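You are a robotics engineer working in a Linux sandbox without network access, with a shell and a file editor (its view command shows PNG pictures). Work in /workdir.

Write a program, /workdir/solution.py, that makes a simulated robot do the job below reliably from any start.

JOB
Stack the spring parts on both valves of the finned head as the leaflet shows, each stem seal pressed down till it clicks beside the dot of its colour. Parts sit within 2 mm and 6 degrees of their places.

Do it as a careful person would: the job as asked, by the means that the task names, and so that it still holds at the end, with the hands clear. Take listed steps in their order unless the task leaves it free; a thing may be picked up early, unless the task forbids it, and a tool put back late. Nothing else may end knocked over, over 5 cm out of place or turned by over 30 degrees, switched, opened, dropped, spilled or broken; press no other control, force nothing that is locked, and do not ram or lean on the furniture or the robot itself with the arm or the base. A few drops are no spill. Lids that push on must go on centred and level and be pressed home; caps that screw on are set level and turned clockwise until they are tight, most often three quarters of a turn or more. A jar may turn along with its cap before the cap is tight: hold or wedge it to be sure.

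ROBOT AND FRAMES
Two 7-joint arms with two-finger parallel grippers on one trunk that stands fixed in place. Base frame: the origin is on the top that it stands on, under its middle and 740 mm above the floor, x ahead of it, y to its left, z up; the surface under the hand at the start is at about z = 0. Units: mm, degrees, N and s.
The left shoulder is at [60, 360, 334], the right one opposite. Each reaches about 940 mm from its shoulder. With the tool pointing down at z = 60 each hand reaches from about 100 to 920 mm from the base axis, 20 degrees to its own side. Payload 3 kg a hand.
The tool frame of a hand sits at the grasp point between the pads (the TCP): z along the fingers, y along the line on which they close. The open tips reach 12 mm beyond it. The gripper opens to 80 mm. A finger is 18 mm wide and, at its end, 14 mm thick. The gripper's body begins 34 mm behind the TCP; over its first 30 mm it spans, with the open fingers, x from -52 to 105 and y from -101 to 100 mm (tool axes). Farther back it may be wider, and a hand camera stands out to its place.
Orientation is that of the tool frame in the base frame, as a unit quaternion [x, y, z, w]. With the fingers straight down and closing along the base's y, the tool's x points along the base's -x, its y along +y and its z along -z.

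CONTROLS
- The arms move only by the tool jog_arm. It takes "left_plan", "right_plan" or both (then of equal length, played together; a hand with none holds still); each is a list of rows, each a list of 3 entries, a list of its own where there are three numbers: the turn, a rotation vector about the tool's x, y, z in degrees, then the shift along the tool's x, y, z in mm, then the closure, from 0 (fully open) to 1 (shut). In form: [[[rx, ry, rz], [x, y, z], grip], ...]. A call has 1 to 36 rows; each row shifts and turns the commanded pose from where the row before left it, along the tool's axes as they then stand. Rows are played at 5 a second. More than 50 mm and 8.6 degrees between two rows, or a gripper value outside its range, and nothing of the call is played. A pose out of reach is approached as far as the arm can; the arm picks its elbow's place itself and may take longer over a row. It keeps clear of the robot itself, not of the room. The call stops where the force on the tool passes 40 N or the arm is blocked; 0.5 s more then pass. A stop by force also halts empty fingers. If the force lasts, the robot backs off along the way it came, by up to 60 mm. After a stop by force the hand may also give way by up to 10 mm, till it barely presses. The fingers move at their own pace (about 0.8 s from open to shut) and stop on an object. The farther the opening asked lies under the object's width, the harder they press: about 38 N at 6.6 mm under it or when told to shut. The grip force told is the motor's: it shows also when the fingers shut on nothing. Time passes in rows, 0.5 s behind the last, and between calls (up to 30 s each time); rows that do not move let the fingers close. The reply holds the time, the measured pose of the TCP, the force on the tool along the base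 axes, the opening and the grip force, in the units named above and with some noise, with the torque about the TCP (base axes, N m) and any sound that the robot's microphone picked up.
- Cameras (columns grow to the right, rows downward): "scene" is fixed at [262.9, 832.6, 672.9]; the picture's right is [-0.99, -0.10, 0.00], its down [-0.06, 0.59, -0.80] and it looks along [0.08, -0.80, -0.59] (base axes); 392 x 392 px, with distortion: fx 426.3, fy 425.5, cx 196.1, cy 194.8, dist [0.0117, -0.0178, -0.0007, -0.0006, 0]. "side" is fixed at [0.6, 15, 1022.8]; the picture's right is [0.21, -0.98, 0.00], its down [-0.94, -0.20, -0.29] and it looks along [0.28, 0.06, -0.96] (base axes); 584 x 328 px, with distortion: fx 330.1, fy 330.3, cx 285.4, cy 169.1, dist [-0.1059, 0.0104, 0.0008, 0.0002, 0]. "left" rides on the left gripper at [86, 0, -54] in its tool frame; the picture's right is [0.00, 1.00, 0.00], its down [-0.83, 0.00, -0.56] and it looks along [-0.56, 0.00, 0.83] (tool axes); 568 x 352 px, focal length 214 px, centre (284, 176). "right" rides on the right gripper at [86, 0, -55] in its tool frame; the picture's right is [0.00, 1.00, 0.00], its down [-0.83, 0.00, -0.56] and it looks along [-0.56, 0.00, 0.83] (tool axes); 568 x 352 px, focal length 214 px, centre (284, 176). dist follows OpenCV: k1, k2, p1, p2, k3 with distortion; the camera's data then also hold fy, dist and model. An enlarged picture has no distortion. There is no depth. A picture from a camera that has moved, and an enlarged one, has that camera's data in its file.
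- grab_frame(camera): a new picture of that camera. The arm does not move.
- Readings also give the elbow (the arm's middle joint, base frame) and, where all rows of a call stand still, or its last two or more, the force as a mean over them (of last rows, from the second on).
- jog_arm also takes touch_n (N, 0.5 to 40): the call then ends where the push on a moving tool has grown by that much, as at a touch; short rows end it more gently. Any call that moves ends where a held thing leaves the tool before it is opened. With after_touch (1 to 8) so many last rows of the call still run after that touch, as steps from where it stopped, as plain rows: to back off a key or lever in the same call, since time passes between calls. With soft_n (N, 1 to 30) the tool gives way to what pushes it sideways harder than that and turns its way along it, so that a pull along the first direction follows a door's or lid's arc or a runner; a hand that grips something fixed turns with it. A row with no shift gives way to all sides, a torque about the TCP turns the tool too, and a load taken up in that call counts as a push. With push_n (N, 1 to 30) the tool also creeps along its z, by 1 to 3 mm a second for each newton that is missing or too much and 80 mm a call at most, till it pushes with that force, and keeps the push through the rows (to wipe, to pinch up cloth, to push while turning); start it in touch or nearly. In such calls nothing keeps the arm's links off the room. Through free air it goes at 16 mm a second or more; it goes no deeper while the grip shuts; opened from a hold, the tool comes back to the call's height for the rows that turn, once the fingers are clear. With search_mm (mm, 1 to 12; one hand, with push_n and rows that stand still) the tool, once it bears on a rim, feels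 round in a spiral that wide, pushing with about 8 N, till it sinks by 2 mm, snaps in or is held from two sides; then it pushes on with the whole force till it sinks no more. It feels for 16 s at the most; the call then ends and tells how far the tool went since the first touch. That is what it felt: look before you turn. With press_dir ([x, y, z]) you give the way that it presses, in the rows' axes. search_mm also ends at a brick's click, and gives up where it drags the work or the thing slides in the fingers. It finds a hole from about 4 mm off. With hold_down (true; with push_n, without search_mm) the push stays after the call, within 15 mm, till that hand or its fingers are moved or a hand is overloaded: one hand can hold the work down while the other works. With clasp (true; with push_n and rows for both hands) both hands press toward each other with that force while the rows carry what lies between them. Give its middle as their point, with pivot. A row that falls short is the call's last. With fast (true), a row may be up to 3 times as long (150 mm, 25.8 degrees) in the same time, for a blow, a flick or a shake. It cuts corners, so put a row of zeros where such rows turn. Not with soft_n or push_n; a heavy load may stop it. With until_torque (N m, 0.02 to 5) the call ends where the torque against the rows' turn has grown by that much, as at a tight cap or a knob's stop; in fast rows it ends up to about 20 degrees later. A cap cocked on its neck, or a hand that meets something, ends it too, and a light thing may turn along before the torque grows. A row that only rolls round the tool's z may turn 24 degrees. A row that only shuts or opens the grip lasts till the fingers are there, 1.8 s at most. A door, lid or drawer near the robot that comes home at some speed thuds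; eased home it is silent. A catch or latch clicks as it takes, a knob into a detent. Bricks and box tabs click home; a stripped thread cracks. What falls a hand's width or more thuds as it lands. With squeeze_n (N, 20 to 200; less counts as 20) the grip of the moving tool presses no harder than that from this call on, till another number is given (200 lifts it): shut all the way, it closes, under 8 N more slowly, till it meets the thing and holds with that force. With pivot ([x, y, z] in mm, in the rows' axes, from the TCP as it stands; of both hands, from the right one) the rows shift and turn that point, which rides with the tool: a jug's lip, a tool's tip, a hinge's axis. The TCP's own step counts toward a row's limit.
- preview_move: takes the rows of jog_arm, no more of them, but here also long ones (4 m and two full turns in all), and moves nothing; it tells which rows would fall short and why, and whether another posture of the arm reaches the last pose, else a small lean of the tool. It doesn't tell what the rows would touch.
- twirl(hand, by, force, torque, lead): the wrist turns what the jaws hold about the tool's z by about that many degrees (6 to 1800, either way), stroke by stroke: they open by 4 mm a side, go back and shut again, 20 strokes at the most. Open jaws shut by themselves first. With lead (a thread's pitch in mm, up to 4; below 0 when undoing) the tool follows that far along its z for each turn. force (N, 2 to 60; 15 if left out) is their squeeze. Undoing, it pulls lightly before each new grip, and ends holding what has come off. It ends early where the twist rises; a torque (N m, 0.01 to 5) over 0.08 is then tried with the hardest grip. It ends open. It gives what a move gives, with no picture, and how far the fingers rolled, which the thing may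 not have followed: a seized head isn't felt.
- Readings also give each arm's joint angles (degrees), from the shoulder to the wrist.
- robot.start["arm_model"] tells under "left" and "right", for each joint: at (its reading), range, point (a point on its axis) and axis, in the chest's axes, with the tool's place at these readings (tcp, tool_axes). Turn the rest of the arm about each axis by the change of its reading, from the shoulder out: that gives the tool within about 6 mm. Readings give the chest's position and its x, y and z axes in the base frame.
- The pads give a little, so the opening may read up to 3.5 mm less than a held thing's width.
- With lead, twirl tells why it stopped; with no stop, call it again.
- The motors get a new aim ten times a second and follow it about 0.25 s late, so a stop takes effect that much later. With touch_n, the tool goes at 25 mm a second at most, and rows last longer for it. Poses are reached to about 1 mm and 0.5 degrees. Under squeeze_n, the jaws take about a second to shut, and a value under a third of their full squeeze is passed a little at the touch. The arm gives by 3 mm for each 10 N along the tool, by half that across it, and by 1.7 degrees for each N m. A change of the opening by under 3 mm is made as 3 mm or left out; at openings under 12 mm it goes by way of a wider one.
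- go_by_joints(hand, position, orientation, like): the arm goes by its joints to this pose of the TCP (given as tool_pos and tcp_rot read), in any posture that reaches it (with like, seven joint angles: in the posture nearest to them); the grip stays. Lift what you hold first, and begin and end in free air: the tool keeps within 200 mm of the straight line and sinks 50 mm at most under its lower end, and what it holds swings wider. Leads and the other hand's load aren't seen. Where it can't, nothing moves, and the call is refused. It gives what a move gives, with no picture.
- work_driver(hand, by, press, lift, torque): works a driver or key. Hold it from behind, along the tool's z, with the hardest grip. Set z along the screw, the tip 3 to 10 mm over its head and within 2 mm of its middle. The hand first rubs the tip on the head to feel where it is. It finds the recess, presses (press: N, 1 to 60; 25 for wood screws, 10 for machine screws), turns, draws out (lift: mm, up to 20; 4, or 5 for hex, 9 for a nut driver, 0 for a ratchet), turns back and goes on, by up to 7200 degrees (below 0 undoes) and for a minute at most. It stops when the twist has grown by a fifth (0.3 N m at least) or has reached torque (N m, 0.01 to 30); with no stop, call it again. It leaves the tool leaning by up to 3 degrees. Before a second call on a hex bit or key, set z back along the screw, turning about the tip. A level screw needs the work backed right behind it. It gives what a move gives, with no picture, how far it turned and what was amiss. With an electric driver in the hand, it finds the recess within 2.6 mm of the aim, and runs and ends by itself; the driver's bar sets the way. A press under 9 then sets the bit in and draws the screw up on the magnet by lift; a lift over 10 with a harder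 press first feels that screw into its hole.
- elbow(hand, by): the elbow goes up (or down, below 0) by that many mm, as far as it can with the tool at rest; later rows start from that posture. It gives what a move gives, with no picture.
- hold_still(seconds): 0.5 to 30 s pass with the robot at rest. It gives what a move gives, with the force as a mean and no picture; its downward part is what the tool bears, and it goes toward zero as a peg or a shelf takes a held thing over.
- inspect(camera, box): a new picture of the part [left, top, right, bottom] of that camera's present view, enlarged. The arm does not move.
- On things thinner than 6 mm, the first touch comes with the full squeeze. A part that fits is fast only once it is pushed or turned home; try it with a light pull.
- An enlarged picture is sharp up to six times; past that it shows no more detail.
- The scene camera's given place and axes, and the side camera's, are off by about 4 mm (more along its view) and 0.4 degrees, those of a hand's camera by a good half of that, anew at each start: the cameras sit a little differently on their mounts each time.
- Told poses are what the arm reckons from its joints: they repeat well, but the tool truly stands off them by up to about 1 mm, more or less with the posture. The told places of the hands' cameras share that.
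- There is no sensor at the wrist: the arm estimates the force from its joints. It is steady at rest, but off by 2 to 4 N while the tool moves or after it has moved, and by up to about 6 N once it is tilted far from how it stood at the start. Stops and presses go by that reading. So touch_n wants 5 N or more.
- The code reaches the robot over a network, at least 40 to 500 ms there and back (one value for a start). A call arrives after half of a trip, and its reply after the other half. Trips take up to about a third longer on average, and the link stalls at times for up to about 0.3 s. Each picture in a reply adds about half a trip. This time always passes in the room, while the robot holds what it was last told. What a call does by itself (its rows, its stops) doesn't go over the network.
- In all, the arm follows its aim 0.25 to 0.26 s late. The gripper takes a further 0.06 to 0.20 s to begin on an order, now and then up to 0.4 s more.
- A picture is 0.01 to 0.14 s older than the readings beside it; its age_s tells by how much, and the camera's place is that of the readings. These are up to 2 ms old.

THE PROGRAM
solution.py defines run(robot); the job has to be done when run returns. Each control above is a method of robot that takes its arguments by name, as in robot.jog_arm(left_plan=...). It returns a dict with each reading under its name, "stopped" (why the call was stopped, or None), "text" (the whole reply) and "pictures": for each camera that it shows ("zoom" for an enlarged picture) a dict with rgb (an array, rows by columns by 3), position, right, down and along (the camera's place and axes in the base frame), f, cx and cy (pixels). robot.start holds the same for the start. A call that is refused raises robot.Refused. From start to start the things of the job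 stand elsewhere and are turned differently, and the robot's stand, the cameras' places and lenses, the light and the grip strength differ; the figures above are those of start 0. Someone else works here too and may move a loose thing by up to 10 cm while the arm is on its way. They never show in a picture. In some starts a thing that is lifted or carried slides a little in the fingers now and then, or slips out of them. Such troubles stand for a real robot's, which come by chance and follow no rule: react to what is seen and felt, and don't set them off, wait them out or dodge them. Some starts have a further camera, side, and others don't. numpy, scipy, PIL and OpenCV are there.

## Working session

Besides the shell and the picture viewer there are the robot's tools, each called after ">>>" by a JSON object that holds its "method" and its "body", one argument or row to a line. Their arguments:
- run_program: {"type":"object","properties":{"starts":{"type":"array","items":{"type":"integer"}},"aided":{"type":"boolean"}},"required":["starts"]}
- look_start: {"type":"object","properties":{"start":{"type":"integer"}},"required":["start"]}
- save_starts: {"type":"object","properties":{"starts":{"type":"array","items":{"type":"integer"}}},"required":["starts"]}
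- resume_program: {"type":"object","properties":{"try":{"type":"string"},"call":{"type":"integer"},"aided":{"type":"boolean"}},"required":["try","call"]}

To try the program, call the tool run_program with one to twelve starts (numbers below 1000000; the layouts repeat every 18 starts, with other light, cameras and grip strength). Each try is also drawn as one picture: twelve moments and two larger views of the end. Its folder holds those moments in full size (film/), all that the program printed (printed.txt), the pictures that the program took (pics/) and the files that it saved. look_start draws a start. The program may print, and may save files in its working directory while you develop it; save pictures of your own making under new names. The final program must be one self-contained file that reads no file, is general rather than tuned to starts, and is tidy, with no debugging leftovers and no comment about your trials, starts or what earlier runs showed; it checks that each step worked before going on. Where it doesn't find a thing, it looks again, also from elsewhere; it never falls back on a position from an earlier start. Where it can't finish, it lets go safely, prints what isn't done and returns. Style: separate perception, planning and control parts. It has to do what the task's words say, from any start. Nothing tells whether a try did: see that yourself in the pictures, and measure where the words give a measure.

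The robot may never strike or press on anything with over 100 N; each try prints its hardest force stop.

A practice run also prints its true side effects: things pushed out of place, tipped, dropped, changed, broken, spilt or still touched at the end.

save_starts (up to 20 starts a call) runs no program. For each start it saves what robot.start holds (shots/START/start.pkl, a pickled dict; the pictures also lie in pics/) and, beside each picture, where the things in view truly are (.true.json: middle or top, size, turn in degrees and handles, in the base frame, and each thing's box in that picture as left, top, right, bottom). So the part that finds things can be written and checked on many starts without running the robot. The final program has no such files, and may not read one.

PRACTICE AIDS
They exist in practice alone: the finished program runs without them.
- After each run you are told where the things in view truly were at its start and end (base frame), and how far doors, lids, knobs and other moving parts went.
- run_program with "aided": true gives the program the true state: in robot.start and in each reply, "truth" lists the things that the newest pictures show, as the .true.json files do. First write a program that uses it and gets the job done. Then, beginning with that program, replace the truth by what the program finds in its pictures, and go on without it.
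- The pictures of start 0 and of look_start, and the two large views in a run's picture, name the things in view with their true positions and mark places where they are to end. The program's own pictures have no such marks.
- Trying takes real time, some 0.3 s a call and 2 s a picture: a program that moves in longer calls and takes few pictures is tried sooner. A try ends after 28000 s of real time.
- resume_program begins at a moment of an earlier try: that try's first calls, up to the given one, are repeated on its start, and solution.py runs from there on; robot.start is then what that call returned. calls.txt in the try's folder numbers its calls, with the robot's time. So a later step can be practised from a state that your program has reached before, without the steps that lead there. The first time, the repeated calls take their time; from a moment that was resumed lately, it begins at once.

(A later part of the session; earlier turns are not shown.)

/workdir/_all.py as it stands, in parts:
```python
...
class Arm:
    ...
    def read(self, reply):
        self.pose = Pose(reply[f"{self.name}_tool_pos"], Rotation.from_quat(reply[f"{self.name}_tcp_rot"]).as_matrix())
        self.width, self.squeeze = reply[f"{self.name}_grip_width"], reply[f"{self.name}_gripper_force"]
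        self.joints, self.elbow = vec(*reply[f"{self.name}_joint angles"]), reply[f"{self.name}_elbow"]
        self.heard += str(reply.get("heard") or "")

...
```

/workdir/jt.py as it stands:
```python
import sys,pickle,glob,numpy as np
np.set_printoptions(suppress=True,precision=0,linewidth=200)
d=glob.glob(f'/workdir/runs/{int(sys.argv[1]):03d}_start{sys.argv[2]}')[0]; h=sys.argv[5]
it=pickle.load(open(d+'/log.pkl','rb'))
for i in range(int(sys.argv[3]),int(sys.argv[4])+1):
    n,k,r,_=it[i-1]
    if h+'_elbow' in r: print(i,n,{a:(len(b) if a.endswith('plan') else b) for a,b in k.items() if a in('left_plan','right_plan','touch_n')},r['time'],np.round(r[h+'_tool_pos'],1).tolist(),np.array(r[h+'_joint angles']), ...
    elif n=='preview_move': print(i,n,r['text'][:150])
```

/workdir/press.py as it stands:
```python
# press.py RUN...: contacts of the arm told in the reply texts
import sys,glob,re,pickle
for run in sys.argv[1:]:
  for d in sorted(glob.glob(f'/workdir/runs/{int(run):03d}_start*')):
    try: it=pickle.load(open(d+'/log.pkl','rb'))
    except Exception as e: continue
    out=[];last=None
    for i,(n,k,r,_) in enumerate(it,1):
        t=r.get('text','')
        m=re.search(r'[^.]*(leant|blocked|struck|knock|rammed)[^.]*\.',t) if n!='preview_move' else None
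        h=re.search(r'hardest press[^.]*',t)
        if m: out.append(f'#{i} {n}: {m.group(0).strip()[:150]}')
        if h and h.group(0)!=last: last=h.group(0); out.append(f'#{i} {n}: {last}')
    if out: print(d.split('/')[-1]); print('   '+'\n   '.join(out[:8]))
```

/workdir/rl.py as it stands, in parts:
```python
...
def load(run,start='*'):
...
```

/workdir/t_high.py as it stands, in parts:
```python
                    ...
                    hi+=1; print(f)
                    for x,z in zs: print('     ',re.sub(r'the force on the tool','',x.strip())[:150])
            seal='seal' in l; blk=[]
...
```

>>> {"method": "run_program", "body": {
  "starts": [224,225,226,227,228,229,230,231,232,233,234,235]
}}

```text
start 224: the program ran to its end; ended at 632 s after 401 calls; force stops 0; side effects: none; picture: runs/062_start224/film.png
truly, at the start (base frame, mm): finned head middle [259.0, 8.0, 54.0], turned 72.0 degrees; spring seat middle [272.0, 155.0, 16.0], turned -90.0 degrees; inner spring middle [253.0, -178.0, 23.0], turned -93.0 degrees; outer spring middle [249.0, -248.0, 25.0], turned -93.0 degrees; spring retainer middle [272.0, 265.0, 16.0], turned -90.0 degrees; spring seat middle [328.0, 155.0, 16.0], turned -90.0 degrees; inner spring middle [309.0, -181.0, 23.0], turned -93.0 degrees; outer spring middle [305.0, -251.0, 25.0], turned -93.0 degrees; spring retainer middle [328.0, 265.0, 16.0], turned -90.0 degrees; green stem seal middle [272.0, 210.0, 11.0], turned -90.0 degrees; red stem seal middle [328.0, 210.0, 11.0], turned -90.0 degrees; spring leaflet middle [564.0, -18.0, 133.0], turned -94.0 degrees; seal tray middle [300.0, 210.0, 9.0], turned -90.0 degrees
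truly, at the end (base frame, mm): finned head middle [258.0, 6.0, 54.0], turned 72.0 degrees; spring seat middle [267.0, 34.0, 61.0], turned -15.0 degrees; inner spring middle [267.0, 34.0, 81.0], turned -92.0 degrees; outer spring middle [266.0, 34.0, 81.0], turned -62.0 degrees; spring retainer middle [267.0, 34.0, 99.0], turned -92.0 degrees; spring seat middle [249.0, -21.0, 61.0], turned -75.0 degrees; inner spring middle [250.0, -21.0, 81.0], turned -93.0 degrees; outer spring middle [250.0, -21.0, 81.0], turned -46.0 degrees; spring retainer middle [249.0, -21.0, 99.0], turned -90.0 degrees; green stem seal middle [249.0, -21.0, 71.0], turned -90.0 degrees; red stem seal middle [267.0, 34.0, 71.0], turned -89.0 degrees; spring leaflet middle [564.0, -18.0, 133.0], turned -94.0 degrees; seal tray middle [300.0, 209.0, 9.0], turned -90.0 degrees; spring tray middle [279.0, -214.0, 8.0], turned -93.0 degrees

start 225: the program ran to its end; ended at 525 s after 445 calls; force stops 1, the hardest at 79 N; side effects: none; picture: runs/062_start225/film.png
truly, at the start (base frame, mm): finned head middle [171.0, -98.0, 54.0], turned -166.0 degrees; spring seat middle [222.0, 55.0, 16.0], turned -90.0 degrees; inner spring middle [225.0, -312.0, 23.0], turned -101.0 degrees; outer spring middle [212.0, -381.0, 25.0], turned -101.0 degrees; spring retainer middle [222.0, 165.0, 16.0], turned -90.0 degrees; spring seat middle [278.0, 55.0, 16.0], turned -90.0 degrees; inner spring middle [280.0, -323.0, 23.0], turned -101.0 degrees; outer spring middle [267.0, -392.0, 25.0], turned -101.0 degrees; spring retainer middle [278.0, 165.0, 16.0], turned -90.0 degrees; green stem seal middle [222.0, 110.0, 11.0], turned -90.0 degrees; red stem seal middle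 [278.0, 110.0, 11.0], turned -90.0 degrees; spring leaflet middle [541.0, -98.0, 133.0], turned -86.0 degrees; spring tray middle [246.0, -352.0, 8.0], turned -101.0 degrees; seal tray middle [250.0, 110.0, 9.0], turned -90.0 degrees
truly, at the end (base frame, mm): finned head middle [170.0, -102.0, 54.0], turned -167.0 degrees; spring seat middle [141.0, -108.0, 61.0], turned -121.0 degrees; inner spring middle [141.0, -109.0, 81.0], turned -147.0 degrees; outer spring middle [141.0, -109.0, 81.0], turned 3.0 degrees; spring retainer middle [141.0, -109.0, 99.0], turned -87.0 degrees; spring seat middle [198.0, -95.0, 61.0], turned -77.0 degrees; inner spring middle [197.0, -95.0, 81.0], turned -131.0 degrees; outer spring middle [198.0, -95.0, 81.0], turned -146.0 degrees; spring retainer middle [198.0, -95.0, 99.0], turned -90.0 degrees; green stem seal middle [198.0, -95.0, 71.0], turned -102.0 degrees; red stem seal middle [141.0, -108.0, 71.0], turned -91.0 degrees; seal tray middle [250.0, 110.0, 9.0], turned -90.0 degrees; spring leaflet middle [541.0, -98.0, 133.0], turned -86.0 degrees

start 226: the program ran to its end; ended at 979 s after 702 calls; force stops 0; side effects: none; picture: runs/062_start226/film.png
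truly, at the start (base frame, mm): finned head middle [306.0, -11.0, 54.0], turned 73.0 degrees; spring seat middle [222.0, 155.0, 16.0], turned -90.0 degrees; inner spring middle [221.0, -211.0, 23.0], turned -80.0 degrees; outer spring middle [233.0, -280.0, 25.0], turned -80.0 degrees; spring retainer middle [222.0, 265.0, 16.0], turned -90.0 degrees; spring seat middle [278.0, 155.0, 16.0], turned -90.0 degrees; inner spring middle [276.0, -201.0, 23.0], turned -80.0 degrees; outer spring middle [288.0, -270.0, 25.0], turned -80.0 degrees; spring retainer middle [278.0, 265.0, 16.0], turned -90.0 degrees; green stem seal middle [222.0, 210.0, 11.0], turned -90.0 degrees; red stem seal middle [278.0, 210.0, 11.0], turned -90.0 degrees; spring leaflet middle [528.0, -74.0, 133.0], turned -81.0 degrees; seal tray middle [250.0, 210.0, 9.0], turned -90.0 degrees; spring tray middle [255.0, -240.0, 8.0], turned -80.0 degrees
truly, at the end (base frame, mm): finned head middle [306.0, -11.0, 54.0], turned 73.0 degrees; spring seat middle [298.0, -39.0, 61.0], turned -45.0 degrees; inner spring middle [297.0, -39.0, 81.0], turned -81.0 degrees; outer spring middle [298.0, -39.0, 81.0], turned -35.0 degrees; spring retainer middle [297.0, -39.0, 99.0], turned 23.0 degrees; spring seat middle [314.0, 16.0, 61.0], turned -135.0 degrees; inner spring middle [314.0, 16.0, 81.0], turned 121.0 degrees; outer spring middle [314.0, 16.0, 81.0], turned -49.0 degrees; spring retainer middle [314.0, 17.0, 99.0], turned -90.0 degrees; green stem seal middle [297.0, -39.0, 71.0], turned -89.0 degrees; spring leaflet middle [528.0, -74.0, 133.0], turned -81.0 degrees; seal tray middle [250.0, 211.0, 9.0], turned -90.0 degrees; spring tray middle [254.0, -240.0, 8.0], turned -80.0 degrees
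Looking again: the head moved while it was looked at
Looking again: the head isn't where it was
Looking again: the inner spring slipped out of the fingers
Looking again: the spring retainer slipped out of the fingers
Looking again: the spring retainer slipped out of the fingers

start 227: the program ran to its end; ended at 557 s after 396 calls; force stops 0; side effects: none; picture: runs/062_start227/film.png
truly, at the start (base frame, mm): finned head middle [326.0, -25.0, 54.0], turned 31.0 degrees; spring seat middle [261.0, 157.0, 16.0], turned -92.0 degrees; inner spring middle [272.0, -199.0, 23.0], turned -110.0 degrees; outer spring middle [249.0, -265.0, 25.0], turned -110.0 degrees; spring retainer middle [265.0, 267.0, 16.0], turned -92.0 degrees; spring seat middle [317.0, 155.0, 16.0], turned -92.0 degrees; inner spring middle [325.0, -218.0, 23.0], turned -110.0 degrees; outer spring middle [301.0, -284.0, 25.0], turned -110.0 degrees; spring retainer middle [321.0, 265.0, 16.0], turned -92.0 degrees; green stem seal middle [263.0, 212.0, 11.0], turned -92.0 degrees; red stem seal middle [319.0, 210.0, 11.0], turned -92.0 degrees; spring leaflet middle [561.0, 57.0, 133.0], turned -87.0 degrees; seal tray middle [291.0, 211.0, 9.0], turned -92.0 degrees
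truly, at the end (base frame, mm): finned head middle [325.0, -25.0, 54.0], turned 31.0 degrees; spring seat middle [301.0, -40.0, 61.0], turned -32.0 degrees; inner spring middle [350.0, -10.0, 81.0], turned -108.0 degrees; outer spring middle [350.0, -10.0, 81.0], turned -107.0 degrees; spring retainer middle [301.0, -40.0, 99.0], turned -95.0 degrees; spring seat middle [350.0, -10.0, 61.0], turned -32.0 degrees; inner spring middle [301.0, -40.0, 81.0], turned -108.0 degrees; outer spring middle [301.0, -40.0, 81.0], turned -95.0 degrees; spring retainer middle [350.0, -10.0, 99.0], turned -93.0 degrees; green stem seal middle [301.0, -40.0, 71.0], turned -93.0 degrees; red stem seal middle [350.0, -10.0, 71.0], turned -91.0 degrees; spring leaflet middle [561.0, 57.0, 133.0], turned -87.0 degrees; seal tray middle [292.0, 211.0, 9.0], turned -92.0 degrees; spring tray middle [286.0, -241.0, 8.0], turned -110.0 degrees

start 228: the program ran to its end; ended at 556 s after 401 calls; force stops 1, the hardest at 40 N; side effects: none; picture: runs/062_start228/film.png
truly, at the start (base frame, mm): finned head middle [250.0, -101.0, 54.0], turned -12.0 degrees; spring seat middle [273.0, 54.0, 16.0], turned -87.0 degrees; inner spring middle [270.0, -311.0, 23.0], turned -103.0 degrees; outer spring middle [255.0, -380.0, 25.0], turned -103.0 degrees; spring retainer middle [267.0, 164.0, 16.0], turned -87.0 degrees; spring seat middle [329.0, 58.0, 16.0], turned -87.0 degrees; inner spring middle [325.0, -324.0, 23.0], turned -103.0 degrees; outer spring middle [309.0, -392.0, 25.0], turned -103.0 degrees; spring retainer middle [323.0, 167.0, 16.0], turned -87.0 degrees; green stem seal middle [270.0, 109.0, 11.0], turned -87.0 degrees; red stem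 seal middle [326.0, 113.0, 11.0], turned -87.0 degrees; spring leaflet middle [569.0, -214.0, 133.0], turned -88.0 degrees; seal tray middle [298.0, 111.0, 9.0], turned -87.0 degrees
truly, at the end (base frame, mm): finned head middle [249.0, -101.0, 54.0], turned -11.0 degrees; spring seat middle [278.0, -107.0, 61.0], turned 168.0 degrees; inner spring middle [278.0, -107.0, 81.0], turned -102.0 degrees; outer spring middle [278.0, -107.0, 81.0], turned -103.0 degrees; spring retainer middle [278.0, -107.0, 99.0], turned -73.0 degrees; spring seat middle [221.0, -96.0, 61.0], turned 168.0 degrees; inner spring middle [221.0, -96.0, 81.0], turned -103.0 degrees; outer spring middle [221.0, -96.0, 81.0], turned -103.0 degrees; spring retainer middle [221.0, -95.0, 99.0], turned -87.0 degrees; green stem seal middle [221.0, -95.0, 71.0], turned -86.0 degrees; red stem seal middle [278.0, -107.0, 71.0], turned -88.0 degrees; seal tray middle [297.0, 110.0, 9.0], turned -87.0 degrees; spring leaflet middle [569.0, -214.0, 133.0], turned -88.0 degrees

start 229: the program ran to its end; ended at 554 s after 409 calls; force stops 0; side effects: none; picture: runs/062_start229/film.png
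truly, at the start (base frame, mm): finned head middle [185.0, -19.0, 54.0], turned -90.0 degrees; spring seat middle [222.0, 155.0, 16.0], turned -90.0 degrees; inner spring middle [199.0, -207.0, 23.0], turned -92.0 degrees; outer spring middle [196.0, -277.0, 25.0], turned -92.0 degrees; spring retainer middle [222.0, 265.0, 16.0], turned -90.0 degrees; spring seat middle [278.0, 155.0, 16.0], turned -90.0 degrees; inner spring middle [255.0, -210.0, 23.0], turned -92.0 degrees; outer spring middle [252.0, -280.0, 25.0], turned -92.0 degrees; spring retainer middle [278.0, 265.0, 16.0], turned -90.0 degrees; green stem seal middle [222.0, 210.0, 11.0], turned -90.0 degrees; red stem seal middle [278.0, 210.0, 11.0], turned -90.0 degrees; spring leaflet middle [477.0, -83.0, 133.0], turned -84.0 degrees; seal tray middle [250.0, 210.0, 9.0], turned -90.0 degrees
truly, at the end (base frame, mm): finned head middle [184.0, -19.0, 54.0], turned -90.0 degrees; spring seat middle [185.0, -48.0, 61.0], turned -45.0 degrees; inner spring middle [185.0, -48.0, 81.0], turned -93.0 degrees; outer spring middle [185.0, -47.0, 81.0], turned 73.0 degrees; spring retainer middle [185.0, -48.0, 99.0], turned -106.0 degrees; spring seat middle [185.0, 11.0, 61.0], turned -30.0 degrees; inner spring middle [184.0, 10.0, 81.0], turned -121.0 degrees; outer spring middle [185.0, 11.0, 81.0], turned -137.0 degrees; spring retainer middle [185.0, 10.0, 99.0], turned -90.0 degrees; green stem seal middle [185.0, 10.0, 71.0], turned -88.0 degrees; red stem seal middle [184.0, -48.0, 71.0], turned -90.0 degrees; spring leaflet middle [477.0, -83.0, 133.0], turned -84.0 degrees; seal tray middle [250.0, 210.0, 9.0], turned -90.0 degrees; spring tray middle [225.0, -243.0, 8.0], turned -92.0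 degrees

start 230: the program ran to its end; ended at 649 s after 447 calls; force stops 0; side effects: none; picture: runs/062_start230/film.png
truly, at the start (base frame, mm): finned head middle [185.0, 61.0, 54.0], turned 74.0 degrees; spring seat middle [227.0, 206.0, 16.0], turned -91.0 degrees; inner spring middle [231.0, -202.0, 23.0], turned -59.0 degrees; outer spring middle [267.0, -262.0, 25.0], turned -59.0 degrees; spring retainer middle [230.0, 316.0, 16.0], turned -91.0 degrees; spring seat middle [283.0, 205.0, 16.0], turned -91.0 degrees; inner spring middle [280.0, -174.0, 23.0], turned -59.0 degrees; outer spring middle [315.0, -234.0, 25.0], turned -59.0 degrees; spring retainer middle [286.0, 315.0, 16.0], turned -91.0 degrees; green stem seal middle [229.0, 261.0, 11.0], turned -91.0 degrees; red stem seal middle [285.0, 260.0, 11.0], turned -91.0 degrees; spring leaflet middle [515.0, 98.0, 133.0], turned -87.0 degrees; spring tray middle [273.0, -218.0, 8.0], turned -59.0 degrees
truly, at the end (base frame, mm): finned head middle [185.0, 61.0, 54.0], turned 74.0 degrees; spring seat middle [193.0, 89.0, 61.0], turned -91.0 degrees; inner spring middle [177.0, 33.0, 81.0], turned -30.0 degrees; outer spring middle [177.0, 33.0, 81.0], turned -15.0 degrees; spring retainer middle [193.0, 89.0, 99.0], turned -91.0 degrees; spring seat middle [177.0, 33.0, 61.0], turned -61.0 degrees; inner spring middle [193.0, 89.0, 81.0], turned -60.0 degrees; outer spring middle [194.0, 89.0, 81.0], turned -30.0 degrees; spring retainer middle [177.0, 33.0, 99.0], turned -91.0 degrees; green stem seal middle [177.0, 33.0, 71.0], turned -89.0 degrees; red stem seal middle [193.0, 89.0, 71.0], turned -90.0 degrees; spring leaflet middle [515.0, 98.0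, 133.0], turned -87.0 degrees; spring tray middle [273.0, -217.0, 8.0], turned -59.0 degrees; seal tray middle [256.0, 260.0, 9.0], turned -91.0 degrees
Looking again: the head moved while it was looked at

start 231: the program ran to its end; ended at 590 s after 410 calls; force stops 0; side effects: none; picture: runs/062_start231/film.png
truly, at the start (base frame, mm): finned head middle [330.0, -39.0, 54.0], turned -175.0 degrees; spring seat middle [283.0, 98.0, 16.0], turned -81.0 degrees; inner spring middle [284.0, -267.0, 23.0], turned -78.0 degrees; outer spring middle [299.0, -336.0, 25.0], turned -78.0 degrees; spring retainer middle [267.0, 207.0, 16.0], turned -81.0 degrees; spring seat middle [339.0, 107.0, 16.0], turned -81.0 degrees; inner spring middle [339.0, -255.0, 23.0], turned -78.0 degrees; outer spring middle [354.0, -324.0, 25.0], turned -78.0 degrees; spring retainer middle [322.0, 215.0, 16.0], turned -81.0 degrees; green stem seal middle [275.0, 152.0, 11.0], turned -81.0 degrees; red stem seal middle [330.0, 161.0, 11.0], turned -81.0 degrees; spring leaflet middle [539.0, -65.0, 133.0], turned -93.0 degrees; spring tray middle [319.0, -296.0, 8.0], turned -78.0 degrees; seal tray middle [303.0, 157.0, 9.0], turned -81.0 degrees
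truly, at the end (base frame, mm): finned head middle [330.0, -39.0, 54.0], turned -175.0 degrees; spring seat middle [301.0, -42.0, 61.0], turned -81.0 degrees; inner spring middle [359.0, -36.0, 81.0], turned -76.0 degrees; outer spring middle [358.0, -37.0, 81.0], turned -107.0 degrees; spring retainer middle [301.0, -42.0, 99.0], turned -77.0 degrees; spring seat middle [358.0, -37.0, 61.0], turned -82.0 degrees; inner spring middle [301.0, -42.0, 81.0], turned -47.0 degrees; outer spring middle [301.0, -43.0, 81.0], turned -77.0 degrees; spring retainer middle [359.0, -37.0, 99.0], turned -81.0 degrees; green stem seal middle [359.0, -37.0, 71.0], turned -81.0 degrees; red stem seal middle [301.0, -42.0, 71.0], turned -81.0 degrees; spring leaflet middle [539.0, -65.0, 133.0], turned -93.0 degrees; seal tray middle [303.0, 157.0, 9.0], turned -81.0 degrees

start 232: the program ran to its end; ended at 488 s after 409 calls; force stops 0; side effects: none; picture: runs/062_start232/film.png
truly, at the start (base frame, mm): finned head middle [335.0, -38.0, 54.0], turned -170.0 degrees; spring seat middle [278.0, 148.0, 16.0], turned -80.0 degrees; inner spring middle [274.0, -236.0, 23.0], turned -69.0 degrees; outer spring middle [300.0, -301.0, 25.0], turned -69.0 degrees; spring retainer middle [258.0, 256.0, 16.0], turned -80.0 degrees; spring seat middle [333.0, 158.0, 16.0], turned -80.0 degrees; inner spring middle [327.0, -215.0, 23.0], turned -69.0 degrees; outer spring middle [352.0, -281.0, 25.0], turned -69.0 degrees; spring retainer middle [313.0, 266.0, 16.0], turned -80.0 degrees; green stem seal middle [268.0, 202.0, 11.0], turned -80.0 degrees; red stem seal middle [323.0, 212.0, 11.0], turned -80.0 degrees; spring leaflet middle [572.0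, 51.0, 133.0], turned -90.0 degrees; spring tray middle [313.0, -258.0, 8.0], turned -69.0 degrees; seal tray middle [296.0, 207.0, 9.0], turned -80.0 degrees
truly, at the end (base frame, mm): finned head middle [335.0, -38.0, 54.0], turned -170.0 degrees; spring seat middle [306.0, -43.0, 61.0], turned -79.0 degrees; inner spring middle [363.0, -32.0, 81.0], turned -37.0 degrees; outer spring middle [363.0, -32.0, 81.0], turned -38.0 degrees; spring retainer middle [306.0, -43.0, 99.0], turned -78.0 degrees; spring seat middle [363.0, -32.0, 61.0], turned -76.0 degrees; inner spring middle [306.0, -43.0, 81.0], turned -39.0 degrees; outer spring middle [307.0, -43.0, 81.0], turned -8.0 degrees; spring retainer middle [363.0, -32.0, 99.0], turned -79.0 degrees; green stem seal middle [363.0, -33.0, 71.0], turned -76.0 degrees; red stem seal middle [306.0, -43.0, 71.0], turned -79.0 degrees; spring leaflet middle [572.0, 51.0, 133.0], turned -90.0 degrees; seal tray middle [295.0, 205.0, 9.0], turned -80.0 degrees; spring tray middle [313.0, -258.0, 8.0], turned -68.0 degrees

start 233: the program ran to its end; ended at 574 s after 457 calls; force stops 0; side effects: exhaust outer spring is still touched; picture: runs/062_start233/film.png
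truly, at the start (base frame, mm): finned head middle [263.0, -110.0, 54.0], turned 152.0 degrees; spring seat middle [222.0, 55.0, 16.0], turned -90.0 degrees; inner spring middle [238.0, -325.0, 23.0], turned -68.0 degrees; outer spring middle [264.0, -390.0, 25.0], turned -68.0 degrees; spring retainer middle [222.0, 165.0, 16.0], turned -90.0 degrees; spring seat middle [278.0, 55.0, 16.0], turned -90.0 degrees; inner spring middle [290.0, -304.0, 23.0], turned -68.0 degrees; outer spring middle [316.0, -369.0, 25.0], turned -68.0 degrees; spring retainer middle [278.0, 165.0, 16.0], turned -90.0 degrees; spring leaflet middle [495.0, -97.0, 133.0], turned -87.0 degrees; spring tray middle [277.0, -347.0, 8.0], turned -68.0 degrees
truly, at the end (base frame, mm): finned head middle [263.0, -110.0, 54.0], turned 152.0 degrees; spring seat middle [288.0, -124.0, 61.0], turned -105.0 degrees; inner spring middle [288.0, -124.0, 81.0], turned -68.0 degrees; outer spring middle [264.0, -390.0, 25.0], turned -68.0 degrees; spring retainer middle [222.0, 164.0, 16.0], turned -90.0 degrees; spring seat middle [237.0, -97.0, 61.0], turned -94.0 degrees; inner spring middle [237.0, -97.0, 81.0], turned -69.0 degrees; outer spring middle [289.0, -1.0, 359.0], turned 0.0 degrees; spring retainer middle [278.0, 164.0, 16.0], turned -90.0 degrees; green stem seal middle [288.0, -124.0, 71.0], turned -104.0 degrees; red stem seal middle [237.0, -97.0, 71.0], turned -104.0 degrees; spring leaflet middle [495.0, -97.0, 133.0], turned -87.0 degrees; seal tray middle [250.0, 109.0, 9.0], turned -90.0 degrees
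Looking again: the outer spring slipped out of the fingers
Looking again: there is no room to set the outer spring down
Looking again: there is no room to set the outer spring down
Looking again: there is no room to set the outer spring down
Looking again: there is no room to set the outer spring down
Looking again: there is no room to set the outer spring down
Looking again: there is no room to set the outer spring down
Looking again: there is no room to set the outer spring down
Looking again: there is no room to set the outer spring down
Looking again: there is no room to set the outer spring down
Looking again: there is no room to set the outer spring down
Looking again: there is no room to set the outer spring down
Giving up: the outer spring can't be brought home. Not done: outer spring by the red dot, outer spring by the green dot, spring retainer by the red dot, spring retainer by the green dot

start 234: the program ran to its end; ended at 539 s after 409 calls; force stops 0; side effects: none; picture: runs/062_start234/film.png
truly, at the start (base frame, mm): finned head middle [193.0, 26.0, 54.0], turned 162.0 degrees; spring seat middle [222.0, 205.0, 16.0], turned -90.0 degrees; inner spring middle [229.0, -141.0, 23.0], turned -98.0 degrees; outer spring middle [220.0, -210.0, 25.0], turned -98.0 degrees; spring retainer middle [222.0, 315.0, 16.0], turned -90.0 degrees; spring seat middle [278.0, 205.0, 16.0], turned -90.0 degrees; inner spring middle [285.0, -149.0, 23.0], turned -98.0 degrees; outer spring middle [275.0, -218.0, 25.0], turned -98.0 degrees; spring retainer middle [278.0, 315.0, 16.0], turned -90.0 degrees; green stem seal middle [222.0, 260.0, 11.0], turned -90.0 degrees; red stem seal middle [278.0, 260.0, 11.0], turned -90.0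 degrees; spring leaflet middle [516.0, 94.0, 133.0], turned -73.0 degrees; seal tray middle [250.0, 260.0, 9.0], turned -90.0 degrees; spring tray middle [252.0, -179.0, 8.0], turned -98.0 degrees
truly, at the end (base frame, mm): finned head middle [192.0, 26.0, 54.0], turned 162.0 degrees; spring seat middle [165.0, 35.0, 61.0], turned -105.0 degrees; inner spring middle [165.0, 35.0, 81.0], turned -67.0 degrees; outer spring middle [165.0, 35.0, 81.0], turned -37.0 degrees; spring retainer middle [165.0, 35.0, 99.0], turned -75.0 degrees; spring seat middle [220.0, 17.0, 61.0], turned -105.0 degrees; inner spring middle [220.0, 17.0, 81.0], turned -60.0 degrees; outer spring middle [220.0, 17.0, 81.0], turned -142.0 degrees; spring retainer middle [220.0, 17.0, 99.0], turned -81.0 degrees; green stem seal middle [220.0, 17.0, 71.0], turned -76.0 degrees; red stem seal middle [165.0, 35.0, 71.0], turned -75.0 degrees; spring leaflet middle [516.0, 94.0, 133.0], turned -73.0 degrees; spring tray middle [252.0, -179.0, 8.0], turned -98.0 degrees; seal tray middle [249.0, 261.0, 9.0], turned -90.0 degrees

start 235: the program ran to its end; ended at 624 s after 424 calls; force stops 0; side effects: none; picture: runs/062_start235/film.png
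truly, at the start (base frame, mm): finned head middle [283.0, -3.0, 54.0], turned 54.0 degrees; spring seat middle [272.0, 155.0, 16.0], turned -90.0 degrees; inner spring middle [259.0, -225.0, 23.0], turned -93.0 degrees; outer spring middle [255.0, -295.0, 25.0], turned -93.0 degrees; spring retainer middle [272.0, 265.0, 16.0], turned -90.0 degrees; spring seat middle [328.0, 155.0, 16.0], turned -90.0 degrees; inner spring middle [315.0, -228.0, 23.0], turned -93.0 degrees; outer spring middle [311.0, -298.0, 25.0], turned -93.0 degrees; spring retainer middle [328.0, 265.0, 16.0], turned -90.0 degrees; green stem seal middle [272.0, 210.0, 11.0], turned -90.0 degrees; red stem seal middle [328.0, 210.0, 11.0], turned -90.0 degrees; spring leaflet middle [556.0, -33.0, 133.0], turned -75.0 degrees; seal tray middle [300.0, 210.0, 9.0], turned -90.0 degrees; spring tray middle [285.0, -262.0, 8.0], turned -93.0 degrees
truly, at the end (base frame, mm): finned head middle [283.0, -3.0, 54.0], turned 54.0 degrees; spring seat middle [299.0, 20.0, 61.0], turned -75.0 degrees; inner spring middle [300.0, 20.0, 81.0], turned -93.0 degrees; outer spring middle [299.0, 20.0, 81.0], turned -64.0 degrees; spring retainer middle [300.0, 20.0, 99.0], turned -90.0 degrees; spring seat middle [266.0, -27.0, 61.0], turned -15.0 degrees; inner spring middle [266.0, -27.0, 81.0], turned -63.0 degrees; outer spring middle [266.0, -27.0, 81.0], turned -63.0 degrees; spring retainer middle [266.0, -26.0, 99.0], turned -90.0 degrees; green stem seal middle [266.0, -27.0, 71.0], turned -75.0 degrees; red stem seal middle [300.0, 20.0, 71.0], turned -89.0 degrees; spring leaflet middle [556.0, -33.0, 133.0], turned -75.0 degrees; seal tray middle [300.0, 210.0, 9.0], turned -90.0 degrees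; spring tray middle [285.0, -262.0, 8.0], turned -93.0 degrees
```

```bash
cd /workdir && python press.py 062 | tail -5; echo == 225; grep -B7 -A4 "limit at 79" runs/062_start225/trace.txt | sed 's/the force on the tool//' | cut -c1-190; echo == 233; grep -n "STEP outer spring red" runs/062_start233/trace.txt; sed -n '/STEP outer spring red/,$p' runs/062_start233/trace.txt | cut -c1-190 | head -50
```

```text
== 225
   #182 fit green stem seal OK s 0.76 t 1.13 [220.08 110.56  10.81] lean 0.6 px 9.6
    shut #190 14.3 33.6
 carry yaw -30 w 14.1 inhand [-0.24 -0.    7.59]
   #195 head OK s 0.81 [170.62 -98.47  57.69] -165.88 px 2.8
    #196 held s 0.70 [-0.6  -0.18  8.31] tilt [-0.   -0.62] kept [-0.6  -0.18  8.31]
    #200 right {'touch_n': 14} [198.3, -90.8, 112.9] F [-2.9, -0.6, -1.3] w 14.1 34.2   changed by as much as was asked; the c
    #201 right {'touch_n': 14} [198.5, -90.9, 112.7] F [-0.7, -1.2, -0.9] w 14.1 34.0   changed by as much as was asked; the c
    #202 right {'push_n': 8, 'search_mm': 2} [196.6, -93.8, 78.1] F [0.1, -1.7, 2.6] w 14.1 33.6 snap  passed its limit at 79 N (the readings
   #206 head OK s 0.80 [ 169.12 -101.9    57.72] -167.10 px 2.8
   #207 fit green stem seal OK s 0.66 t 1.39 [197.31 -95.42  70.39] lean 0.1 px 7.7
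STEP inner spring red #207 t [244.6]
 survey left #217
== 233
103:STEP outer spring red #286 t [370.2]
STEP outer spring red #286 t [370.2]
 grasp #290 left [ 316.13 -370.02   37.  ] yaw -120 tilt 0 open 12 inhand [ 0.  0. 12.] slant 0 bite 19.0
   #291 fit outer spring OK s 0.74 t 0.40 [ 316.65 -369.74   24.94] lean 0.3 px 5.5
    shut #297 29.1 43.0
    #298 left {} [316.5, -370.4, 91.9] F [2.5, 0.3, 1.1] w 0.0 29.9  the held thing left the tool; the commanded pose is now the 
!! MISHAP #300 the outer spring slipped out of the fingers
 UNWIND #304 left [-45.9  53.3 115.3 129.8 -32.7  83.5  88.1]
 unwound #314 [ 43.3 -17.2   8.9 131.4  13.9  75.1  47.3]
 survey left #314
   #319 head OK s 0.93 [ 263.05 -111.35   58.02] 151.97 px 2.6
   #320 tray s 0.74 [250.17 108.09   0.  ] 90.1 d [0.18 0.15 0.  ]
   #321 tray s 0.62 [ 278.1  -349.35    0.  ] -68.4 d [ 1.35 -3.13  0.  ]
 examine outer spring [ 316.13 -370.02   25.  ] #321
   #329 PIN outer spring no s 0.09 t 0.08 [ 292.45 -388.91   34.55] lean 87.0 px 3.7
 examine outer spring [ 396. -308.   25.] #329
    previews 2 failed 1
   #338 PIN outer spring OK s 0.60 t 0.44 [ 399.31 -314.7    15.79] lean 90.5 px 3.3
 grasp #342 left [ 399.31 -314.7    15.79] yaw 15 tilt 16 open 22 inhand [0. 0. 0.] slant 91 bite 40.0 ASKEW
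   #343 fit outer spring OK s 0.61 t 0.42 [ 398.68 -314.74   15.67] lean 90.2 px 5.5
    shut #349 39.1 42.6
 SETDOWN #350 inhand [0.55 0.   0.18] slant 91 bite 40.0 ASKEW
!! MISHAP #350 there is no room to set the outer spring down
 survey left #354
   #359 head OK s 0.92 [ 262.74 -111.3    58.01] 151.99 px 2.6
   #360 tray s 0.72 [249.81 108.11   0.  ] 90.0 d [-0.36  0.02  0.  ]
   #361 tray s 0.63 [ 277.77 -349.28    0.  ] -68.1 d [-0.33  0.07  0.  ]
 SETDOWN #361 inhand [0.55 0.   0.18] slant 91 bite 40.0 ASKEW
!! MISHAP #361 there is no room to set the outer spring down
 survey left #364
   #369 head OK s 0.93 [ 262.97 -111.28   58.  ] 151.96 px 2.6
   #370 tray s 0.71 [249.97 108.05   0.  ] 90.1 d [ 0.16 -0.05  0.  ]
   #371 tray s 0.61 [ 278.19 -349.17    0.  ] -68.1 d [0.42 0.11 0.  ]
 SETDOWN #371 inhand [0.55 0.   0.18] slant 91 bite 40.0 ASKEW
!! MISHAP #371 there is no room to set the outer spring down
 survey left #374
   #379 head OK s 0.93 [ 263.02 -111.25   58.01] 151.95 px 2.6
   #380 tray s 0.71 [250.1  108.14   0.  ] 90.3 d [0.13 0.08 0.  ]
   #381 tray s 0.63 [ 276.77 -346.17    0.  ] -68.3 d [-1.42  2.99  0.  ]
 SETDOWN #381 inhand [0.55 0.   0.18] slant 91 bite 40.0 ASKEW
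!! MISHAP #381 there is no room to set the outer spring down
 survey left #384
   #389 head OK s 0.93 [ 262.9  -111.24   58.01] 151.93 px 2.6
   #390 tray s 0.70 [249.92 108.24   0.  ] 90.1 d [-0.18  0.1   0.  ]
   #391 tray s 0.64 [ 277.89 -348.99    0.  ] -68.2 d [ 1.11 -2.82  0.  ]
 SETDOWN #391 inhand [0.55 0.   0.18] slant 91 bite 40.0 ASKEW
!! MISHAP #391 there is no room to set the outer spring down
 survey left #394
   #399 head OK s 0.93 [ 262.89 -111.17   58.01] 151.94 px 2.6
   #400 tray s 0.72 [249.98 108.2    0.  ] 90.0 d [ 0.06 -0.04  0.  ]
   #401 tray s 0.64 [ 277.93 -348.9     0.  ] -68.2 d [0.04 0.09 0.  ]
```

```bash
cd /workdir && for s in 226 230; do echo == $s; sed -n '1,/ grasp/p' runs/062_start$s/trace.txt | grep -v "fit \|tray" | cut -c1-150 | head -42; done; grep -h "calibration" runs/05[0-9]*/trace.txt runs/06*/trace.txt | awk '{print $NF}' | sort -n | awk '{a[NR]=$1} END{print NR, a[int(NR*.5)], a[int(NR*.9)], a[int(NR*.97)], a[NR-2],a[NR-1],a[NR]}'
```

```text
== 226
STEP spring seat red #2 t [2.8]
 survey left #8
   #13 head OK s 0.84 [309.22 -12.69  54.46] 73.16 px 2.7
   #17 head OK s 0.86 [310.3  -12.37  55.23] 73.22 px 2.6
   #21 head OK s 0.87 [299.2  -10.49  54.79] 73.15 px 2.6
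   #25 head OK s 0.88 [299.41  -9.66  54.69] 73.17 px 2.7
   #29 head OK s 0.87 [302.34 -16.15  55.09] 73.20 px 2.7
   #33 head OK s 0.46 [307.    -8.36  56.07] 65.54 px 2.7
   calibration [ 1.52 -0.51 -6.65] [ 0.32 -0.04 -0.15] 1.13
!! MISHAP #33 the head moved while it was looked at
 survey left #36
   #41 head OK s 0.85 [309.08 -12.61  54.52] 73.15 px 2.7
   #45 head OK s 0.85 [310.23 -12.78  55.  ] 73.21 px 2.6
   #49 head OK s 0.86 [298.98 -10.67  54.75] 73.16 px 2.5
   #53 head OK s 0.87 [299.56  -9.64  54.71] 73.11 px 2.7
   #57 head OK s 0.86 [302.51 -15.91  55.03] 73.24 px 2.7
   #61 head no s 0.45 [307.25  -8.53  56.21] 65.84 px 2.7
!! MISHAP #61 the head isn't where it was
 survey left #64
   #69 head OK s 0.85 [308.99 -12.55  54.45] 73.14 px 2.7
   #73 head OK s 0.86 [310.23 -12.54  55.19] 73.22 px 2.6
   #77 head OK s 0.86 [299.09 -10.65  54.69] 73.19 px 2.5
   #81 head OK s 0.88 [299.36  -9.9   54.65] 73.15 px 2.7
   #85 head OK s 0.87 [302.46 -16.03  55.08] 73.24 px 2.7
   #89 head OK s 0.90 [310.88 -12.86  54.82] 73.22 px 2.6
   calibration [ 2.   -2.6  -5.43] [ 0.06 -0.08 -0.19] 0.17
 survey right #105
   #110 head OK s 0.88 [305.9  -11.02  57.55] 73.26 px 2.7
   #114 head OK s 0.91 [306.21 -11.16  57.31] 73.29 px 2.6
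   #118 head OK s 0.86 [305.57 -11.68  57.19] 73.29 px 2.6
   #122 head OK s 0.90 [305.32 -11.32  57.  ] 73.28 px 2.7
   #126 head OK s 0.88 [305.73 -10.74  57.11] 73.36 px 2.7
   #130 head OK s 0.89 [306.67 -11.24  57.11] 73.27 px 2.7
   calibration [ 0.08 -0.37 -1.09] [-0.1  -0.04 -0.07] 0.06
 survey right #133
   #138 head OK s 0.89 [306.14 -10.95  58.01] 73.32 px 2.7
 grasp #154 right [278.46 155.47  23.5 ] yaw 150 tilt 0 open 12 inhand [0. 0. 8.] slant 0 bite 2.5
== 230
STEP spring seat red #2 t [2.4]
 survey left #8
   #13 head OK s 0.92 [179.33  63.23  57.52] 74.22 px 2.4
   #17 head OK s 0.93 [179.91  63.17  55.71] 74.18 px 2.6
   #21 head OK s 0.89 [189.82  61.1   55.29] 74.22 px 2.6
   #25 head OK s 0.91 [189.16  61.41  56.03] 74.23 px 2.7
   #29 head OK s 0.86 [186.88  65.39  55.23] 74.16 px 2.7
   #33 head OK s 0.90 [181.42  62.62  55.13] 74.23 px 2.8
   calibration [-0.63  3.53  0.42] [-0.33 -0.08 -0.07] 0.11
 survey right #44
   #49 head OK s 0.91 [185.62  62.99  57.65] 73.89 px 2.4
   #53 head OK s 0.92 [185.66  62.2   57.71] 73.85 px 2.6
   #57 head OK s 0.89 [182.65  60.79  57.58] 73.77 px 2.6
   #61 head OK s 0.89 [183.75  61.13  57.16] 73.67 px 2.7
   #65 head OK s 0.89 [185.32  63.    57.06] 73.77 px 2.7
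   #69 head OK s 0.90 [187.39  61.36  57.01] 73.78 px 2.7
   calibration [ 1.01 -0.6  -0.65] [ 0.12 -0.28 -0.15] 0.45
!! MISHAP #69 the head moved while it was looked at
 survey right #72
   #77 head OK s 0.91 [185.67  62.74  57.86] 73.89 px 2.4
   #81 head OK s 0.91 [186.17  61.49  57.53] 73.81 px 2.6
   #85 head OK s 0.88 [182.83  60.32  57.4 ] 73.76 px 2.6
   #89 head OK s 0.89 [183.87  61.    57.4 ] 73.67 px 2.7
   #93 head OK s 0.90 [185.42  62.78  57.04] 73.75 px 2.7
   #97 head OK s 0.92 [187.52  61.21  56.87] 73.76 px 2.7
   calibration [ 0.61 -0.74 -1.05] [ 0.08 -0.14 -0.3 ] 0.37
 survey right #100
   #105 head OK s 0.90 [183.75  61.4   57.98] 74.09 px 2.4
 grasp #121 right [226.08 206.71  23.5 ] yaw 210 tilt 0 open 12 inhand [0. 0. 8.] slant 0 bite 2.5
127 0.10 0.17 0.25 0.37 0.45 1.13
```

```bash
cd /workdir && python jt.py 062 225 196 205 right | cut -c1-330; python jt.py 057 207 249 256 right | cut -c1-300;  python jt.py 058 207 220 226 right | cut -c1-300; python - <<'EOF'
import pickle
L=pickle.load(open('runs/062_start225/log.pkl','rb'))
print(L[201][2]['text'])
EOF
```

```text
197 jog_arm {'right_plan': 2, 'touch_n': 7} 229.0 [197.9, -91.2, 117.9] [  9. -25.  69. 170.  52.  29.  58.] [ -57. -300.  633.]  []
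198 hold_still {} 230.2 [197.9, -91.1, 118.1] [  9. -25.  69. 170.  52.  29.  58.] [ -57. -300.  633.]  []
199 jog_arm {'right_plan': 1} 231.0 [197.8, -91.0, 116.8] [  8. -25.  70. 170.  52.  30.  58.] [ -56. -299.  633.]  []
200 jog_arm {'right_plan': 2, 'touch_n': 14} 232.2 [198.3, -90.8, 112.9] [  7. -23.  71. 170.  52.  28.  58.] [ -47. -295.  636.] stopped in row 1 (right hand): the force on the tool changed by as much as was asked; the commanded pose now l 
201 jog_arm {'right_plan': 2, 'touch_n': 14} 233.2 [198.5, -90.9, 112.7] [  7. -23.  71. 170.  51.  28.  58.] [ -47. -294.  636.] stopped in row 1 (right hand): the force on the tool changed by as much as was asked; the commanded pose now l 
202 jog_arm {'right_plan': 5} 239.8 [196.6, -93.8, 78.1] [-14.  -9.  90. 171.  40.  13.  66.] [  32. -268.  646.] stopped in row 5 (right hand): the force on the tool passed its limit at 79 N (the readings are from after the 
203 jog_arm {'right_plan': 2} 242.2 [196.4, -94.3, 78.1] [-14.  -9.  89. 171.  40.  13.  66.] [  32. -268.  646.]  []
204 jog_arm {'right_plan': 2} 243.4 [195.7, -94.0, 159.9] [ 17. -38.  60. 170.  49.  44.  61.] [-114. -339.  609.]  []
205 hold_still {} 244.6 [195.7, -94.0, 160.2] [ 17. -38.  60. 170.  49.  44.  61.] [-115. -339.  609.]  []
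249 jog_arm {'right_plan': 2, 'touch_n': 7} 239.5 [199.2, -91.0, 117.6] [  8. -24.  69. 170.  51.  30.  58.] [ -53. -298.  634.]  []
250 hold_still {} 240.7 [199.1, -91.1, 117.6] [  8. -24.  69. 170.  51.  30.  58.] [ -53. -298.  634.]  []
251 jog_arm {'right_plan': 1} 241.4 [199.0, -91.0, 116.4] [  8. -24.  69. 170.  52.  29.  58.] [ -51. -298.  635.]  []
252 jog_arm {'right_plan': 2, 'touch_n': 14} 242.5 [198.9, -90.9, 112.5] [  7. -22.  70. 170.  52.  28.  58.] [ -43. -295.  637.] stopped in row 1 (right hand): the force on the tool changed by as much as was asked; the commanded pose now l 
253 jog_arm {'right_plan': 2, 'touch_n': 14} 243.5 [199.0, -90.9, 112.2] [  7. -22.  70. 170.  52.  28.  58.] [ -42. -294.  637.] stopped in row 1 (right hand): the force on the tool changed by as much as was asked; the commanded pose now l 
254 jog_arm {'right_plan': 12} 246.2 [199.1, -90.9, 78.1] [-16.  -7.  90. 170.  39.  12.  66.] [  46. -270.  648.] stopped in row 11 (right hand): the force on the tool passed its limit at 75 N (the readings are from after th 
255 jog_arm {'right_plan': 2} 247.8 [199.3, -90.5, 78.4] [-16.  -7.  90. 170.  39.  12.  66.] [  44. -270.  648.] stopped in row 1 (right hand): the force on the tool passed its limit at 40 N (the readings are from after the 
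256 jog_arm {'right_plan': 2} 249.1 [198.5, -90.6, 158.7] [ 16. -36.  59. 170.  50.  42.  59.] [-108. -335.  613.]  []
220 hold_still {} 243.0 [199.8, -91.2, 118.0] [  9. -24.  68. 170.  51.  29.  58.] [ -50. -300.  636.]  []
221 jog_arm {'right_plan': 1} 243.8 [199.7, -91.4, 117.1] [  9. -23.  68. 170.  51.  29.  58.] [ -48. -299.  636.]  []
222 jog_arm {'right_plan': 2, 'touch_n': 14} 244.9 [199.7, -91.2, 113.2] [  8. -22.  69. 170.  51.  27.  58.] [ -41. -296.  638.] stopped in row 1 (right hand): the force on the tool changed by as much as was asked; the commanded pose now l 
223 jog_arm {'right_plan': 2, 'touch_n': 14} 245.8 [199.5, -91.3, 112.9] [  8. -22.  69. 170.  51.  27.  58.] [ -40. -296.  638.] stopped in row 1 (right hand): the force on the tool changed by as much as was asked; the commanded pose now l 
224 jog_arm {'right_plan': 5} 251.9 [198.0, -91.8, 78.5] [-15.  -8.  89. 170.  37.  13.  68.] [  38. -269.  647.] stopped in row 5 (right hand): the force on the tool passed its limit at 40 N (the readings are from after the 
225 jog_arm {'right_plan': 2} 252.8 [198.1, -91.8, 78.4] [-15.  -8.  90. 170.  37.  13.  68.] [  38. -269.  647.] stopped in row 1 (right hand): the force on the tool passed its limit at 40 N (the readings are from after the 
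226 jog_arm {'right_plan': 2} 254.0 [197.5, -91.7, 157.9] [ 17. -36.  60. 170.  48.  42.  60.] [-107. -336.  614.]  []
time: 239.8
left_tool_pos: [479.7, 400.4, 500.2]
left_tcp_rot: [-0.003, 1.0, 0.001, -0.001]
left_contact_force: [-1.6, 0.2, -0.5]
left_mean force: [-0.44, -0.01, 0.64]
left_ft_torque: [0.06, -0.35, 0.23]
left_grip_width: 80.1
left_gripper_force: 0.0
left_joint angles: [14.8, -25.6, -15.8, 118.9, -6.9, 86.0, 1.4]
left_elbow: [3.0, 398.0, 653.2]
right_tool_pos: [196.6, -93.8, 78.1]
right_tcp_rot: [0.262, 0.965, -0.007, 0.005]
right_contact_force: [0.1, -1.7, 2.6]
right_mean force: [-1.63, -0.81, 3.38]
right_ft_torque: [-0.04, -0.05, -0.14]
right_grip_width: 14.1
right_gripper_force: 33.6
right_joint angles: [-14.2, -9.2, 89.8, 170.6, 40.2, 13.4, 66.5]
right_elbow: [31.8, -268.1, 646.0]
right joints allow a turn about the tool's z of: [70.0, -300.0]
the right tool went since the first touch: [-2.0, -3.1, -34.1]
chest position: [0.2, -0.0, 333.9]
chest axes: [[1.0, 0.0, 0.0], [0.0, 1.0, 0.0], [0.0, 0.0, 1.0]]
heard: snap
stops so far: 1, the hardest at 79 N
stopped in row 5 (right hand): the force on the tool passed its limit at 79 N (the readings are from after the stop); the commanded pose is now the measured one
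```

```bash
cd /workdir && cat > t_high.py <<'EOF'
import glob,re,collections
C=collections.Counter()
for f in sorted(glob.glob('runs/0[3-6]*/trace.txt')):
    L=open(f).read().split('\n'); name=None; blk=[]
    for l in L+['STEP end']:
        if l.startswith('STEP'):
            if name and 'seal' not in name:
                C[name]+=1
                zs=[x for x in blk if "touch_n': 14" in x or 'push_n' in x or "go on" in x]
                if any('changed by' in x for x in zs): C[name+' touched']+=1
                if any('search' in x for x in zs):
                    print(f,name)
                    for x in zs[:7]: print('     ',re.sub(r'the force on the tool','',x.strip())[:150])
            name=' '.join(l.split()[1:3]) if 'seal' not in l else 'seal'; blk=[]
        else: blk.append(l)
print(C)
EOF
python t_high.py | tail -50
```

```text
runs/030_start6/trace.txt inner spring
      #538 left {'touch_n': 14} [307.1, -72.8, 107.8] F [-0.1, -0.3, 1.3] w 20.4 40.8   changed by as much as was asked; the c
      #539 left {'touch_n': 14} [307.0, -72.6, 107.8] F [-0.5, -0.9, 2.7] w 20.4 41.0   changed by as much as was asked; the c
      #540 left {'push_n': 8, 'search_mm': 2} [309.6, -72.2, 93.5] F [-1.1, -0.6, 1.1] w 20.4 40.4  it sank and bears again, or is held from two sides; the 
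runs/036_start8/trace.txt inner spring
      #274 left {'touch_n': 14} [267.2, 34.6, 102.9] F [-0.5, -1.5, -0.9] w 20.8 32.8   changed by as much as was asked; the c
      #275 left {'touch_n': 14} [267.0, 34.2, 100.3] F [0.6, 0.2, -1.6] w 20.8 32.8   changed by as much as was asked; the c
      #276 left {'push_n': 8, 'search_mm': 2} [266.6, 35.6, 89.8] F [-1.4, -0.9, 0.4] w 20.8 33.3  it sank and bears again, or is held from two sides; the c
runs/037_start109/trace.txt spring seat
      #106 right {'touch_n': 14} [298.8, 20.4, 79.3] F [-0.1, 0.9, 0.4] w 29.7 31.5   changed by as much as was asked; the c
      #107 right {'touch_n': 14} [298.8, 20.4, 79.2] F [0.6, 0.7, 0.9] w 29.7 30.5   changed by as much as was asked; the c
      #108 right {'push_n': 8, 'search_mm': 2} [297.6, 20.7, 72.9] F [2.7, -0.5, 2.3] w 29.7 31.5  it sank and bears again, or is held from two sides; the c
runs/050_start13/trace.txt spring seat
      #187 right {'touch_n': 14} [185.1, -47.9, 75.5] F [0.6, 0.0, 1.0] w 29.9 34.9
      #262 right {'touch_n': 14} [184.7, -49.9, 88.0] F [0.9, -1.3, 0.4] w 29.4 34.8
      #264 right {'touch_n': 14} [184.7, -49.9, 88.0] F [1.0, -1.3, 0.5] w 29.4 35.3
      #266 right {'touch_n': 14} [184.9, -51.2, 87.8] F [1.2, -0.9, 0.3] w 29.4 35.1
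      #268 right {'touch_n': 14} [184.8, -51.1, 87.8] F [1.2, -1.1, 0.4] w 29.4 34.7
      #270 right {'touch_n': 14} [184.7, -51.1, 87.8] F [1.3, -1.1, 0.3] w 29.4 35.1
      #272 right {'touch_n': 14} [184.7, -51.1, 87.8] F [1.3, -1.1, 0.4] w 29.4 34.8
runs/054_start137/trace.txt spring seat
      #145 right {'touch_n': 14} [351.1, -2.0, 82.4] F [0.7, 0.2, -2.2] w 29.0 32.3   changed by as much as was asked; the c
      #146 right {'touch_n': 14} [350.8, -2.0, 81.4] F [0.4, 3.4, -0.7] w 29.0 31.8   changed by as much as was asked; the c
      #147 right {'push_n': 8, 'search_mm': 2} [350.6, 0.1, 71.4] F [-0.5, 0.1, 2.8] w 29.0 32.0  it sank and bears again, or is held from two sides; the co
Counter({'spring seat': 322, 'inner spring': 274, 'outer spring': 267, 'spring retainer': 264, 'spring seat touched': 38, 'inner spring touched': 8, 'outer spring touched': 5, 'spring retainer touched': 5})
```

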